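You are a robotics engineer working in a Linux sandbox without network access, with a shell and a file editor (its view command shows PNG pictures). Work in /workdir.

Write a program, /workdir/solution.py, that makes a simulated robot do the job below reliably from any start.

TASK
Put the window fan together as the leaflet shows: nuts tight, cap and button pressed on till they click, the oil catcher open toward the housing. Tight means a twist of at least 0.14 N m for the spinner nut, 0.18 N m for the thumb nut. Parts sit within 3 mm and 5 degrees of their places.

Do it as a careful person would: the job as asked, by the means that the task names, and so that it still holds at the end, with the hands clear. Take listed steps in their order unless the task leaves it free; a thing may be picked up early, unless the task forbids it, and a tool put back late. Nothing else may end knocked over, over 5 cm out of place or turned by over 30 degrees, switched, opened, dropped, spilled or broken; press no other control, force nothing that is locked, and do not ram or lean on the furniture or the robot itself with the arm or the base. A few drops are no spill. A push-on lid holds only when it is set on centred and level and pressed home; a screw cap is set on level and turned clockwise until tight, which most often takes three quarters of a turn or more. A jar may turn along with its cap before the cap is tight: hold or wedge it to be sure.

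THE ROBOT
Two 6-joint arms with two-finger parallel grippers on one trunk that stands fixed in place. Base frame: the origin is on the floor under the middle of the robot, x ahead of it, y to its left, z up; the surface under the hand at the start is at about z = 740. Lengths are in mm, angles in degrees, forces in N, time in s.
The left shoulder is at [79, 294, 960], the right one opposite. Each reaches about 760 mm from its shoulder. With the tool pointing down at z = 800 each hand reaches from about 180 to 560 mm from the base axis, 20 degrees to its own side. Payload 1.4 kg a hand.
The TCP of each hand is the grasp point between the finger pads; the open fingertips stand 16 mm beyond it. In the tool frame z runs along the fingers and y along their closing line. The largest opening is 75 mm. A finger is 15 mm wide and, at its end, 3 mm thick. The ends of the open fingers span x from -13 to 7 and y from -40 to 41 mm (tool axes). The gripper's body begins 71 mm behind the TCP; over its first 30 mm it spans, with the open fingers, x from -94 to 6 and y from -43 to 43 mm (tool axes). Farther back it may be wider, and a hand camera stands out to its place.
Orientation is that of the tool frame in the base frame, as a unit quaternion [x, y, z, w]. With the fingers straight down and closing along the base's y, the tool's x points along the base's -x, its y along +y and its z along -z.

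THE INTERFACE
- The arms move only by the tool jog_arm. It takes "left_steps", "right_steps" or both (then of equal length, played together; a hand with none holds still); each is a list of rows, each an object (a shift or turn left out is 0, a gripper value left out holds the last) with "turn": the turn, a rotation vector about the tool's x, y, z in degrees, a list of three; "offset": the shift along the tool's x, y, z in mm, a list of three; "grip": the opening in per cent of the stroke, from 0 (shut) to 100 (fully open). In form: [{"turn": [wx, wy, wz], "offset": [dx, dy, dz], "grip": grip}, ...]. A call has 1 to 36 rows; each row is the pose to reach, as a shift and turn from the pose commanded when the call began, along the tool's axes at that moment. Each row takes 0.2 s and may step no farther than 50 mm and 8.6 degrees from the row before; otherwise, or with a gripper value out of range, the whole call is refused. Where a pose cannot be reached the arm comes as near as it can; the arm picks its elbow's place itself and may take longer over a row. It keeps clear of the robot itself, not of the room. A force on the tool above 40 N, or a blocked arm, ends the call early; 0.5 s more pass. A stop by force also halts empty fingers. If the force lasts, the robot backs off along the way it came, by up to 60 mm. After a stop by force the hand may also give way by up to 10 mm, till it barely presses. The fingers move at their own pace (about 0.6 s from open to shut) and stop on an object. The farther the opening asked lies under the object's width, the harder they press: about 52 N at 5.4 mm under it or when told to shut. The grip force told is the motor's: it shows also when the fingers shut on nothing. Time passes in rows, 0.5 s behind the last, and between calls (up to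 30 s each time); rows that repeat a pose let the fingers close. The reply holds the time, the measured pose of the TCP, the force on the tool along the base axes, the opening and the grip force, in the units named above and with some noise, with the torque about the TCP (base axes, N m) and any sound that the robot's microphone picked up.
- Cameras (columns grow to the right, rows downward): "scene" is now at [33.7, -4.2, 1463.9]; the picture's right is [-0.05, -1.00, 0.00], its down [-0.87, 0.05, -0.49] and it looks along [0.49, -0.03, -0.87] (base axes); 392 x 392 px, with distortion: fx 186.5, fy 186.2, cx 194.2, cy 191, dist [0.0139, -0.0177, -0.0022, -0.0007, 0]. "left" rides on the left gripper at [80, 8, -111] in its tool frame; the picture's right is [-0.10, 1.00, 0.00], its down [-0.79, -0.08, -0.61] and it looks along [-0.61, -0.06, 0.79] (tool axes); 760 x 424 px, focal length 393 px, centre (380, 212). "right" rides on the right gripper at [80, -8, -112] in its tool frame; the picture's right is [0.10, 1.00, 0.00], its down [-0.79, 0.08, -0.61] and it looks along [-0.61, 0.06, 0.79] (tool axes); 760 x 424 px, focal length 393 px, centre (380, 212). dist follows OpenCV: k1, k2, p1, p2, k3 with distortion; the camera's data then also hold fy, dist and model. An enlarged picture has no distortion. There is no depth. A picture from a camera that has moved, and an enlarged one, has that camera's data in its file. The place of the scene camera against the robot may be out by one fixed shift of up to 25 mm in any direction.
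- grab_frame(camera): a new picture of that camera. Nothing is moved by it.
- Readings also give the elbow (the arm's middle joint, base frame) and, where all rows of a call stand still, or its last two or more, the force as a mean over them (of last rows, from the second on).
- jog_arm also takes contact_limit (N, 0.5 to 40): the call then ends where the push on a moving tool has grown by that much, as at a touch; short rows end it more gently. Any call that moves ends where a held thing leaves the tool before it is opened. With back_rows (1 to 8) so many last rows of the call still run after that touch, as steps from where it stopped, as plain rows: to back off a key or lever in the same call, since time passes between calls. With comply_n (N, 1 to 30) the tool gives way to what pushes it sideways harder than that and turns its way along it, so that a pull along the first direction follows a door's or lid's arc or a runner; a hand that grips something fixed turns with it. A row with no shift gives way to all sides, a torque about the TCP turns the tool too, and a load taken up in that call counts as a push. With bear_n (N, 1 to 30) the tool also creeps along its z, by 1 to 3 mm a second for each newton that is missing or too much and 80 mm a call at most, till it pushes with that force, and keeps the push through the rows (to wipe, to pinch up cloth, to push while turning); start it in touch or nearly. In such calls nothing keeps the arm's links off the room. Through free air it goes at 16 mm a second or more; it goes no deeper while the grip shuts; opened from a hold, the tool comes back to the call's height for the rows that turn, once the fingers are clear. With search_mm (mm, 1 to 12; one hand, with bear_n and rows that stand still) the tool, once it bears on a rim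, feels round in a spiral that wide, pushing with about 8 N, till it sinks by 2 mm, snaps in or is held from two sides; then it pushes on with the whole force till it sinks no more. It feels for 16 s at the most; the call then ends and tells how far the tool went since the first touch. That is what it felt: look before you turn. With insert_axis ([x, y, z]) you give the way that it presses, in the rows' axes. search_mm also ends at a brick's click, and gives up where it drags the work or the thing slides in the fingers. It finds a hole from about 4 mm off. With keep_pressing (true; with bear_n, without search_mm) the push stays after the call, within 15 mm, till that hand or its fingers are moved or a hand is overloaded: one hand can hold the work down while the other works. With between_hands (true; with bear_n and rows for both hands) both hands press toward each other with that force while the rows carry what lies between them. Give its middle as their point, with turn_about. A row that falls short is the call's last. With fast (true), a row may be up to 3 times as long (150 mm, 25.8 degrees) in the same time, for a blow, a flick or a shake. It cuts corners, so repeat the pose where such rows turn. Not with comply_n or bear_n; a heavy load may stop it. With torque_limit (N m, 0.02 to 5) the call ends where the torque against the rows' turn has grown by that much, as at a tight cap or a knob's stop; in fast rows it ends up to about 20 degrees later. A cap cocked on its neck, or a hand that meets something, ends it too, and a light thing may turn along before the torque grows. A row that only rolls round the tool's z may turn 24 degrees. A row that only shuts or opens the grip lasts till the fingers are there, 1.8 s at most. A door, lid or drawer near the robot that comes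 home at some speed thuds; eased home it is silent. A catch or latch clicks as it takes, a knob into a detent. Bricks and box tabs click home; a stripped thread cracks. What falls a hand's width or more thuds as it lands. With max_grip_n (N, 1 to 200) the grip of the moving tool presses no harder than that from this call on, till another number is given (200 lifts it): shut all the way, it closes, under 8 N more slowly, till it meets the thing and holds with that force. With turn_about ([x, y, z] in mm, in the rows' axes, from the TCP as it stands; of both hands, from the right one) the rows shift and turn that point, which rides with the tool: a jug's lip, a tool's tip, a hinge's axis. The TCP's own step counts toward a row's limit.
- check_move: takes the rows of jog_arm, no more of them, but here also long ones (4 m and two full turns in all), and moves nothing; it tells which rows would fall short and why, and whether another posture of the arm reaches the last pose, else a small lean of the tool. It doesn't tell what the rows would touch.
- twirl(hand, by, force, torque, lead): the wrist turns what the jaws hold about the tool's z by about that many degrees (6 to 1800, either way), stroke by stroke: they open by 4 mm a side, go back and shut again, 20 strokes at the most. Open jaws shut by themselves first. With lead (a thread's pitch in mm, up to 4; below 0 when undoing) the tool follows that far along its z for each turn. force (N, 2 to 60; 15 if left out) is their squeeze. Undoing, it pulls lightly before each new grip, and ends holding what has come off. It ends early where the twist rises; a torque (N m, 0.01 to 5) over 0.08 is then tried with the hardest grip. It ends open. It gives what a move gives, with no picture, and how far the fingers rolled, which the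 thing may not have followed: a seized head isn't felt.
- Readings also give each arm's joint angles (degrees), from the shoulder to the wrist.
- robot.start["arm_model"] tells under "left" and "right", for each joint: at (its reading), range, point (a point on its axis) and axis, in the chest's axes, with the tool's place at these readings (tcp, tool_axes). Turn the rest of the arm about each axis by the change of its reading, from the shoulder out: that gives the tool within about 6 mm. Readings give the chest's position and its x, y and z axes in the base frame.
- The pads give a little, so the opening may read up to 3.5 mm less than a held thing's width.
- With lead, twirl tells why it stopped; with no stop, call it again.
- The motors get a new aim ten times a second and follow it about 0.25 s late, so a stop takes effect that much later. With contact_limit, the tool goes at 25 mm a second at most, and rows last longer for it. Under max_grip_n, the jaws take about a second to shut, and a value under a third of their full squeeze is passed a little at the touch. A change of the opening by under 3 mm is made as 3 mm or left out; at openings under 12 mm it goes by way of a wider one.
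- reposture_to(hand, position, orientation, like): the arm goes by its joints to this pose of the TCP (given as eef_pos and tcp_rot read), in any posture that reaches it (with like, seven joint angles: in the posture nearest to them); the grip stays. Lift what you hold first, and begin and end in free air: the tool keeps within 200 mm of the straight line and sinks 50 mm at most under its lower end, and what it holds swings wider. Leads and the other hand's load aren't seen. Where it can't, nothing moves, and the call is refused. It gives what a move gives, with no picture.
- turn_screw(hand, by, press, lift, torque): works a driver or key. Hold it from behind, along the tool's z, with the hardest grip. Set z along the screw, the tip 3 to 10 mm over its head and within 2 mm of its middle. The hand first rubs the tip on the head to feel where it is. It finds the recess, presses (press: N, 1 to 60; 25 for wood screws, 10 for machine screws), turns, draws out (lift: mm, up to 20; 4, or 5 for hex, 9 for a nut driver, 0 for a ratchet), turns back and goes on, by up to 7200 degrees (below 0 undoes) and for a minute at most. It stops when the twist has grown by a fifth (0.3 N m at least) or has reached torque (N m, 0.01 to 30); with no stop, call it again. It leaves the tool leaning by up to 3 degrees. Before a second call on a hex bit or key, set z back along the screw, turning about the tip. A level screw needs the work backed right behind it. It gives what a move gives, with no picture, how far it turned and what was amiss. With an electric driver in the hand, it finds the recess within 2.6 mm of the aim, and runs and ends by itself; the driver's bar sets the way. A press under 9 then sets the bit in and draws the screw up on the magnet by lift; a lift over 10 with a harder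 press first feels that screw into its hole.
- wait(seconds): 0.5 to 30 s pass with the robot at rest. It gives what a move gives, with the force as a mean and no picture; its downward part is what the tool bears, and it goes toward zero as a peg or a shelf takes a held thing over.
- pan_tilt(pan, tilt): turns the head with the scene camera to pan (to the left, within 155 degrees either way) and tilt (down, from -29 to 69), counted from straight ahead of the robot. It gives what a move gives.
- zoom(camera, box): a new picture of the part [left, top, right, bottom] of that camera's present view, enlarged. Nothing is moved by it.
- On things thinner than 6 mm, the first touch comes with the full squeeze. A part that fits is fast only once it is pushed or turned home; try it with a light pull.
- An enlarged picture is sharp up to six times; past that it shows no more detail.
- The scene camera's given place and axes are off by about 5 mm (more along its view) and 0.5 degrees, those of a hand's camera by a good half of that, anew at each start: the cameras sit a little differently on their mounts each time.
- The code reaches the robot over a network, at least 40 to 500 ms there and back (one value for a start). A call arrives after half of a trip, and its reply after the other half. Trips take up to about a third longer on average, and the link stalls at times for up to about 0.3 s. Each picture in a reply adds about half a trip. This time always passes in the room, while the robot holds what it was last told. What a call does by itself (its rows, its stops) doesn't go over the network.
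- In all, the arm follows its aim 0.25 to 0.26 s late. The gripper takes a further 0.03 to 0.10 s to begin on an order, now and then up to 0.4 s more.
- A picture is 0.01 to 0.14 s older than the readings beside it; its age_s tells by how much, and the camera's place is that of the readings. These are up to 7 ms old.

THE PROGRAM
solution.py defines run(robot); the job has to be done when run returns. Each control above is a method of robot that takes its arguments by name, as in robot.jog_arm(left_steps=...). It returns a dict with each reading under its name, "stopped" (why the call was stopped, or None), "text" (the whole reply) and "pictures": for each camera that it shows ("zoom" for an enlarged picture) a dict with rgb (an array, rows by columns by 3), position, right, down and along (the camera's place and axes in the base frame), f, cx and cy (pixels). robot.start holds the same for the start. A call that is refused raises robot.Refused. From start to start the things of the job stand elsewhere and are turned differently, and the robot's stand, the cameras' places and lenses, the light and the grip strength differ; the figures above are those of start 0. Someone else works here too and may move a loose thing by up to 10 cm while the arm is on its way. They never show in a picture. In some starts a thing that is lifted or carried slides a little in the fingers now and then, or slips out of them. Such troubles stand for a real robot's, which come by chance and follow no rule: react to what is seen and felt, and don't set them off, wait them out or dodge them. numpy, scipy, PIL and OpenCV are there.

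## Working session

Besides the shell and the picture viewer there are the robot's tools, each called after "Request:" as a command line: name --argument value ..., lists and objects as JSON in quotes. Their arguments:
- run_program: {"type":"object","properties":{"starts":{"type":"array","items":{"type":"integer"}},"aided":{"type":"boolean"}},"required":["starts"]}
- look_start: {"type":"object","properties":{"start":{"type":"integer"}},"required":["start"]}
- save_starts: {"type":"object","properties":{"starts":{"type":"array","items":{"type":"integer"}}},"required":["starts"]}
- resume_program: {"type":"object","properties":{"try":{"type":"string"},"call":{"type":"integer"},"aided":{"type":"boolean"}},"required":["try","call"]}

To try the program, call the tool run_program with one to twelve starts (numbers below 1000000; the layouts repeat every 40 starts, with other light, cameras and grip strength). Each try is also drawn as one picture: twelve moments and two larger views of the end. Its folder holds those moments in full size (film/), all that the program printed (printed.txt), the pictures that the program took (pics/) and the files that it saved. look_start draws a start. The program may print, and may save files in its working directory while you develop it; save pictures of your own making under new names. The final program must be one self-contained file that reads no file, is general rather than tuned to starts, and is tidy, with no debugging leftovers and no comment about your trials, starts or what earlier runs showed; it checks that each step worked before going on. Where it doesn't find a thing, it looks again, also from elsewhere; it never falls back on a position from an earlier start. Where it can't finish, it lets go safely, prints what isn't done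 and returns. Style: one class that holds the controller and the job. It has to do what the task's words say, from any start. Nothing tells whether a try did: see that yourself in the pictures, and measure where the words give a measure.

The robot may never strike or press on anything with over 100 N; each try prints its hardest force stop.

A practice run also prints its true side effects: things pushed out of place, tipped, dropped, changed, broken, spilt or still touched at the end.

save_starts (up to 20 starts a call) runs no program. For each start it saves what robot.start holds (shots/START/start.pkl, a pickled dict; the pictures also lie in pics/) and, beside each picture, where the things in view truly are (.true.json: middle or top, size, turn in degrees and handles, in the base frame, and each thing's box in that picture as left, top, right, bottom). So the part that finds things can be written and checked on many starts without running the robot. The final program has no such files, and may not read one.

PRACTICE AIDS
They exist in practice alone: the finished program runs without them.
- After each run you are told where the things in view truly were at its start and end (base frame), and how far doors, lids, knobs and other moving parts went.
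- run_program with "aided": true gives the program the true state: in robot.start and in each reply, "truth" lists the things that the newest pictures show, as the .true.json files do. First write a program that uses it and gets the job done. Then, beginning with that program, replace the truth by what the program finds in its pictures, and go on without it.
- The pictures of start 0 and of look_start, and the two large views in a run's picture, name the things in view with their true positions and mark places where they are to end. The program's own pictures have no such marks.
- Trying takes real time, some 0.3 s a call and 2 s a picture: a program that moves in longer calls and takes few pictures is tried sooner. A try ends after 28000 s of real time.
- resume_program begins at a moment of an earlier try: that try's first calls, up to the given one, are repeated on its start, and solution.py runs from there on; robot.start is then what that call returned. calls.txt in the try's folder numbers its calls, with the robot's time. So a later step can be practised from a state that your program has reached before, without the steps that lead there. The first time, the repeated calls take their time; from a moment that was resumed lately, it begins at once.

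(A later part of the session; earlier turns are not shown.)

```bash
cd /workdir; cat runs/009_start1/dbg.txt | grep -v 'spot\|SELF\|errors' | cut -c1-175; grep errors runs/009_start1/dbg.txt | sed -n '3p;7p;10p;14p'; grep 'scene\|TOUCH\|unreach\|mount' runs/009_start5/dbg.txt; grep SELF runs/009_start5/dbg.txt | cut -c1-150
```

```text
0 found housing 0.56 [537.3 -93.5 804. ] tilt 0 dir -57 yaw -90.4
0 scene [0.86 0.85] [-0. -0. 10.79 -0.32 0.42 0. ] 0.91 [537.8 -98.1 804. ] tilt 0 dir -179 yaw -90.1
0 found fan guard 0.36 [ 624.4 -360.6 779.9] tilt 1 dir 2 yaw 90.4
0 found grease ring 0.47 [671.5 271.7 776.4] tilt 0 dir 72 yaw -0.2
0 found fan wheel 0.55 [417.1 129.3 771.4] tilt 2 dir 115 yaw -0.2
0 found oil catcher 0.69 [478.5 316.5 775. ] tilt 91 dir 55 yaw -62.5
0 found guard cap 0.98 [ 475.8 -413.2 755.7] tilt 0 dir -21 yaw -0.0
0 found spinner nut 0.52 [ 400.6 -240.2 759. ] tilt 32 dir 137 yaw 119.4
0 found thumb nut 0.58 [ 475.3 -267.6 758.1] tilt 0 dir 153 yaw 0.0
0 found thumb nut 0.48 [ 391.3 -416.7 750.8] tilt 33 dir 133 yaw 119.9
0 found red washer 0.77 [680.1 86.5 752.6] tilt 0 dir 168 yaw -0.0
0 found speed button 0.61 [ 364.2 -507.2 754.3] tilt 3 dir -33 yaw -59.8
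0 found brass spacer 0.67 [306.3 274.7 745.8] tilt 0 dir 163 yaw -0.0
0 mount left [-2.26 0.15 -1.32 0.02 -0.11 -0.09] 0.99
0   sight left [-37.91 46.66 67.83 30.32 1.26 0.29] match 0.87 463.57 [7.96 9. 15.63 3.25 -0.91 -0.65]
0   sight left [-52.22 33.51 85.37 26.79 -24.93 -59.36] match 0.94 470.68 [-0.95 0.58 1.47 0.08 0.02 0.11]
0   sight left [-25.04 35.47 80.47 28.87 24.33 60.63] match 0.91 518.93 [0.51 -0.44 -0.53 -0.15 -0.04 -0.24]
0   sight left [-43.49 58.4 39.03 52.2 -9.94 25.1 ] match 0.87 410.15 [-0.2 0.13 -0.35 -0.05 0.04 -0.04]
0   sight left [-33.69 58.1 42.03 50.46 9.85 -22.59] match 0.84 350.80 [0.8 -0.46 0.21 -0.27 -0.14 -0.12]
0   sight left [-33.1 43.95 57.05 49.84 8.4 60.56] match 0.89 513.69 [-0.27 0.64 0.21 -0.06 0.06 -0.03]
0   sight left [-48.8 49.45 62.24 33.43 -25.69 -8.19] match 0.89 474.72 [-0.14 -0.13 -0.41 0.07 -0.01 0.14]
0 mount right [0.46 0.72 4.97 -0.07 -0.2 -0.27] 0.99
0   sight right [21.28 25.37 82.43 52.52 -1.06 -0.88] match 0.90 472.02 [-1.99 5.92 3.53 -0.38 1.78 -2.93]
0   sight right [45.71 43.84 64.94 63.6 37.22 107.96] match 0.85 447.31 [0.91 2.55 1.32 0.31 -0.51 0.19]
0   sight right [-2.74 49.16 56.04 69.22 -39.77 -102.86] match 0.95 384.48 [-1.46 0.46 2. 0.07 0.13 0.04]
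0   sight right [38.86 15.76 111.57 22.14 25.42 66.46] match 0.93 417.39 [-0.22 -0.44 -0.12 0.05 0.09 0.09]
0   sight right [34.03 40.47 73.93 48.22 21.9 -81.35] match 0.87 399.41 [1.62 -0.24 0.19 -0.11 -0.29 -0.17]
0   sight right [9.19 32.68 72.93 57.57 -23.58 87.57] match 0.94 397.28 [-1.54 0.25 0.18 0.4 0.23 -0.05]
0   sight right [19.99 5.61 125.42 9.75 -4.02 26.26] match 0.94 418.65 [-0.15 -0.21 1.06 0.08 0.09 -0.03]
0 SERVO travel [0.04 -0.15 0.44 -0.35 -0.11 0.08] [-1.09 0.13 -0.96] [0.38 0.64 -0.4 0.45 0.38 0.36]
0 SERVO hover [0.05 -0.08 0.03 0.15 -0.09 0.19] [-0.85 0.29 0.4 ] [0.38 0.64 0.4 -0.45 0.38 0.36]
0 SERVO step [0.16 0.01 -0.04 0.13 -0.09 0.3 ] [-0.74 0.99 0.2 ] [0.38 0.64 0.4 -0.45 0.38 0.36]
0 SERVO step [0.16 -0.01 0.06 0.21 -0.07 0.3 ] [-1.61 0.55 0. ] [0.38 0.64 0.4 -0.45 0.38 0.36]
0 SERVO step [0.16 -0.23 -0.09 0.47 -0.07 0.23] [-1.38 0.61 1.63] [0.38 0.64 0.4 -0.45 0.38 0.36]
0 SERVO travel [-0.05 0.14 -0.02 0.4 0.04 0.08] [-1.22 -1.52 -0.85] [0.38 -0.64 -0.4 -0.45 -0.38 -0.36]
0 SERVO hover [-0.06 0.01 -0.16 0.11 0.02 -0.1 ] [0.68 -0.03 0.59] [0.38 0.64 0.4 -0.45 -0.36 -0.3 ]
0 SERVO step [-0.06 0.07 -0.1 0.12 -0.01 -0.1 ] [0.25 -0.29 -0.02] [0.38 0.64 0.4 -0.45 -0.36 -0.29]
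0 SERVO step [0. 0.01 -0.4 0.5 -0.01 -0.1 ] [0.28 0.21 1.48] [0.38 0.64 0.4 -0.45 -0.36 -0.29]
0 SERVO step [0. -0.2 -0.3 0.62 -0.01 -0.11] [-0.28 -0.27 2.2 ] [0.38 0.64 0.4 -0.45 -0.36 -0.28]
0 SERVO travel [-0.12 -0.11 0.05 -0.26 -0.55 0.06] [-0.16 1.39 0.03] [0.38 0.64 -0.4 0.45 0.38 -0.36]
0 SERVO hover [0.12 -0.19 0.36 -0.18 0.22 -0.02] [-0.73 -0.75 -0.23] [0.38 0.64 0.4 -0.45 0.38 -0.3 ]
0 SERVO step [0.17 -0.2 0.18 0.02 0.22 -0.03] [-0.7 -0.36 0.56] [0.38 0.64 0.4 -0.45 0.38 -0.29]
0 SERVO step [0.16 -0.33 0.48 -0.15 0.22 -0.03] [-1.26 -1. 0.17] [0.38 0.64 0.4 -0.45 0.38 -0.29]
0 SERVO step [0.17 -0.2 0.37 0.05 0.22 -0.03] [-1.59 -1.27 0.01] [0.38 0.64 0.4 -0.45 0.38 -0.28]
0 SERVO travel [0.21 0.43 -0.25 -0.06 0.43 0.16] [0.99 0.34 -1.01] [-0.38 -0.64 0.4 -0.45 -0.38 -0.36]
0 SERVO hover [-0.15 -0.5 0.03 0.2 0.28 -0.03] [0.7 -1.5 2.48] [-0.32 0.64 0.4 -0.45 -0.38 -0.3 ]
0 SERVO step [-0.15 -0.36 0.1 0.09 0.28 -0.03] [0.51 -1.62 1.52] [-0.31 0.64 0.4 -0.45 -0.38 -0.29]
0 SERVO step [-0.15 -0.54 0.43 -0.07 0.28 -0.03] [-0.46 -2.18 1.13] [-0.31 0.64 0.4 -0.45 -0.38 -0.29]
0 SERVO step [-0.16 -0.37 0.27 -0.07 0.28 -0.03] [0.17 -1.83 0.92] [-0.3 0.64 0.4 -0.45 -0.38 -0.28]
0 SERVO travel [-0.06 0.06 0.45 -0.28 -0.17 -0.14] [-1.43 -0.85 -2.12] [0.38 0.64 -0.4 0.45 0.38 0.36]
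0 SERVO hover [-0.01 0.15 -0.39 0.28 -0.05 -0.1 ] [0.75 0.51 0.75] [0.38 0.64 0.4 -0.45 0.38 0.36]
0 SERVO step [0.07 0.11 -0.46 0.34 -0.05 -0.02] [0.71 1.1 1.23] [0.38 0.64 0.4 -0.45 0.38 0.36]
0 SERVO step [0.11 0.02 -0.45 0.4 -0.05 0.01] [0.4 1.22 1.63] [0.38 0.64 0.4 -0.45 0.38 0.36]
0 SERVO step [0.11 -0.11 -0.19 0.28 -0.05 0.01] [-0.31 0.75 1.33] [0.38 0.64 0.4 -0.45 0.38 0.36]
0 SERVO travel [-0.16 0.45 -0.64 -0.05 0.72 0.15] [4.38 -0.39 0.98] [0.38 -0.64 0.4 -0.45 -0.38 -0.36]
0 SERVO hover [-0.11 -0.29 0.09 0.19 0.22 -0.03] [-0.06 -1.46 0.74] [0.38 0.64 0.4 -0.45 -0.36 -0.28]
0 SERVO step [-0.03 -0.24 -0.04 0.26 0.22 -0.1 ] [0.16 -0.95 1.03] [0.38 0.64 0.4 -0.45 -0.36 -0.27]
0 SERVO step [-0.02 -0.23 0.17 0.05 0.22 -0.11] [-0.22 -1.15 0.23] [0.38 0.64 0.4 -0.45 -0.36 -0.26]
0 SERVO step [0.02 -0.34 -0.04 0.5 0.22 -0.11] [-0.58 -1.19 1.42] [0.38 0.64 0.4 -0.45 -0.36 -0.25]
0 SERVO travel [0.05 -0.01 0.13 -0.26 0.29 0.32] [0.41 -0.48 -0.51] [-0.38 0.64 -0.4 0.45 -0.38 -0.36]
0 SERVO hover [-0.1 -0.28 -0.15 0.49 0.07 -0.18] [-0.04 -0.88 1.86] [-0.31 0.64 0.4 -0.45 -0.38 -0.29]
0 SERVO step [-0.1 -0.35 -0.31 0.65 0.07 -0.18] [0.34 -0.65 2.79] [-0.3 0.64 0.4 -0.45 -0.37 -0.28]
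0 SERVO step [-0.1 -0.16 -0.17 0.34 0.07 -0.19] [0.49 -0.58 1.38] [-0.3 0.64 0.4 -0.45 -0.37 -0.27]
0 SERVO step [-0.1 -0.21 0.08 0.14 0.07 -0.19] [-0.07 -0.92 0.68] [-0.29 0.64 0.4 -0.45 -0.37 -0.27]
0 SERVO travel [0.01 -0.23 0.08 -0.13 -0.43 -0.46] [-0.23 1.21 0.77] [0.38 0.64 -0.4 0.45 0.38 0.36]
0 SERVO hover [0.19 -0.42 -0.29 0.53 -0.29 0.12] [-1.08 1.74 3.34] [0.38 0.64 0.4 -0.45 0.38 0.36]
0 SERVO step [0.19 -0.46 0.19 0.1 -0.29 0.11] [-1.86 1.08 1.64] [0.38 0.64 0.4 -0.45 0.38 0.36]
0 SERVO step [0.19 -0.44 0.28 0.11 -0.29 0.1 ] [-2.35 0.66 1.24] [0.38 0.64 0.4 -0.45 0.38 0.36]
0 SERVO step [0.19 -0.48 0.4 -0.09 -0.29 0.09] [-2.2 0.76 0.94] [0.38 0.64 0.4 -0.45 0.38 0.36]
0 TOUCH table [10.09 6.47 4.57 0.66 -0.33 -0.44 -0.64] model low -0.65 dir [0. -0. 1.] support 15.26
0 TOUCH housing [11.9 7.42 4.5 1.09 0.99 0.79 0.7 ] model low 0.69 dir [0.38 0. 0.93] support 17.49
0 TOUCH table22 [8.8 6.7 2.98 0.28 0.07 -0.13 -0.23] model low -0.24 dir [0.38 0. 0.93] support 16.56
0 STOPPED t: 321.5
left_eef_pos: [170.6, 496.0, 1078.4]
left_tcp_rot: [-0.496, 0.855, 0.079, 0.133]
left_contact_force: [0.3, 0.3, -0.9]
left_wrist_torque: [0.03, -0.01, -0.03]
left_grip_width: 75.0
left_grasp_force: 0.0
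left_joint angles: [-60.4, -12.5, 0.0, 92.2, 82.4, 90.1, -0.3]
left_elbow: [42.0, 267.9, 1218.1]
right_eef_pos: [392.4, -76.1, 755.3]
right_tcp_rot: [-0.277, 0.84, 0.175, 0.433]
right_contact_force: [0.4, -0.7, 1.0]
right_wrist_torque: [-0.04, 0.04, 0.03]
right_grip_width: 9.9
right_grasp_force: 0.1
right_joint angles: [30.9, 35.8, 0.0, 145.5, -56.7, 82.3, -1.5]
right_elbow: [210.0, -209.9, 1174.0]
right joints allow a turn about the tool's z of: [120.0, -110.0]
chest position: [-0.1, -0.1, 960.1]
chest axes: [[1.0, 0.0, 0.0], [0.0, 1.0, 0.0], [0.0, 0.0, 1.0]]
head pan, tilt: [-0.1, 59.9]
stops so far: 1
stopped in row 4 (right hand): the arm was blocked (hand on something outside); the commanded pose is now the measured one
0 TOUCH cam55 [7.87 4.34 2.41 0.8 -1.91 -6.32 -9.22 -9.86 -10.13 -9.63] model low -10.66 dir [0.82 0. 0.57] support 14.66
0 STOPPED t: 340.9
left_eef_pos: [170.6, 496.0, 1078.4]
left_tcp_rot: [-0.496, 0.854, 0.08, 0.134]
left_contact_force: [0.1, -0.4, -0.8]
left_wrist_torque: [0.02, 0.02, -0.02]
left_grip_width: 75.0
left_grasp_force: 0.1
left_joint angles: [-60.4, -12.5, 0.0, 92.2, 82.4, 90.1, -0.3]
left_elbow: [42.0, 267.9, 1218.1]
right_eef_pos: [390.1, -75.5, 794.0]
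right_tcp_rot: [-0.26, 0.778, 0.217, 0.53]
right_contact_force: [0.0, 1.1, 1.9]
right_wrist_torque: [-0.3, 0.37, -0.08]
right_grip_width: 9.7
right_grasp_force: 0.1
right_joint angles: [30.0, 37.1, 0.0, 154.0, -80.6, 79.9, 0.0]
right_elbow: [215.0, -210.1, 1171.0]
right joints allow a turn about the tool's z of: [70.0, -60.0]
chest position: [-0.1, -0.1, 960.1]
chest axes: [[1.0, 0.0, 0.0], [0.0, 1.0, 0.0], [0.0, 0.0, 1.0]]
head pan, tilt: [-0.1, 59.9]
stops so far: 2
stopped in row 4 (right hand): the arm was blocked (hand on something outside); the commanded pose is now the measured one
0 TOUCH cam70 [7.63 4.31 1.5 -1.63 -5.94 -6.75 -6.65] model low -5.76 dir [0.94 -0. 0.35] support 53.22
0 TOUCH back-45 [9.48 9.27 8.77 8.82] model low 8.93 dir [-0.71 -0. 0.71] support 28.48
0 TOUCH back-60 [8.07 7.17 6.73 6.56 7.23] model low 6.17 dir [-0.87 -0.01 0.49] support 55.25
0   errors [0.2 0.3 0.02 2.42 1.13 -1.19 6.09 0.25 -2.42 0.35 -1.04 0.01 -2.31 0.42 -1.33 0.14 -0.08 -0.05] chi 0.30
0   errors [0.22 0.04 -0.17 2.71 1.07 -1.13 5.81 -0.15 -3.65 0.44 -0.86 0.01 -2.31 0.31 -1.28 0.06 -0.05 -0.05] chi 0.42
0   errors [0.02 0.24 0.06 -0.62 0.76 -3.29 -8.5 1.21 2.43 -0.07 -0.47 0. 0.44 0.95 4.96 0.01 -0.19 -0.24] chi 0.42
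0   errors [0.22 -0.09 -0.34 -0.1 0.86 -3.14 -7.41 -0.13 0.29 -0.12 -0.17 0.01 0.73 0.93 4.95 -0.09 -0.31 -0.34] chi 0.50
0 scene [0.84 0.79] [0. 0. 12.91 -0.35 0.85 0. ] 0.85 [ 556.7 -125.3 804. ] tilt 0 dir 170 yaw -91.3
0 mount left [0.1 -4.89 0.33 0.16 -0.13 0.17] 1.00
0 mount right [-0.36 -1.39 -0.93 0.11 -0.04 -0.2 ] 1.00
0 TOUCH table [9.85 6.73 3.71 1.12 0.02 0.01 -0.09] model low -0.11 dir [0. 0. 1.] support 15.81
0 TOUCH housing [12.66 8.65 6.55 3.25 1.24 1.04] model low 1.04 dir [0.38 -0. 0.93] support 17.83
0 TOUCH table22 [8.78 6.07 2.74 0.83 0.63 0.53 0.33] model low 0.29 dir [0.37 0.01 0.93] support 17.12
0 TOUCH cam55 [7.14 4.14 1.28 -1.75 -4.25 -6.7 -8.92 -9.43 -9.6 -9.19] model low -10.34 dir [0.82 0. 0.57] support 15.10
0 TOUCH cam70 [7.65 4.82 1.58 -0.95 -4.06 -5.89 -5.58] model low -5.19 dir [0.94 0. 0.34] support 54.29
0 TOUCH back-45 [9.62 9.52 9.42 9.73] model low 8.88 dir [-0.71 -0.01 0.7 ] support 29.38
0 TOUCH back-60 [7.97 7.31 7.26 7.19] model low 6.80 dir [-0.87 -0.01 0.5 ] support 55.21
0 SELF 1000 0 95 every row is in reach
0 SELF 1000 150 95 every row is in reach
0 SELF 930 0 95 every row is in reach
0 SELF 930 150 95 every row is in reach
0 SELF 890 0 95 every row is in reach
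0 SELF 890 150 95 every row is in reach
0 SELF 850 0 155 right hand would fall short: row 1 (row 1: the arm would meet the robot's body; short by 28.0 mm and 0.0 degrees; no clear posture re
0 SELF 850 150 185 right hand would fall short: row 1 (row 1: the arm would meet the robot's body; short by 6.0 mm and 5.0 degrees; no clear posture r
0 SELF 800 0 155 right hand would fall short: row 1 (row 1: the arm would meet the robot's body; short by 34.0 mm and 0.0 degrees; no clear posture re
0 SELF 800 150 245 right hand would fall short: row 1 (row 1: the arm would meet the robot's body; short by 10.0 mm and 7.0 degrees; no clear posture 
0 SELF 770 0 155 right hand would fall short: row 1 (row 1: the arm would meet the robot's body; short by 37.0 mm and 0.0 degrees; no clear posture re
0 SELF 770 150 95 right hand would fall short: row 1 (row 1: the arm would meet the robot's body; short by 133.0 mm and 67.0 degrees; no clear posture
```

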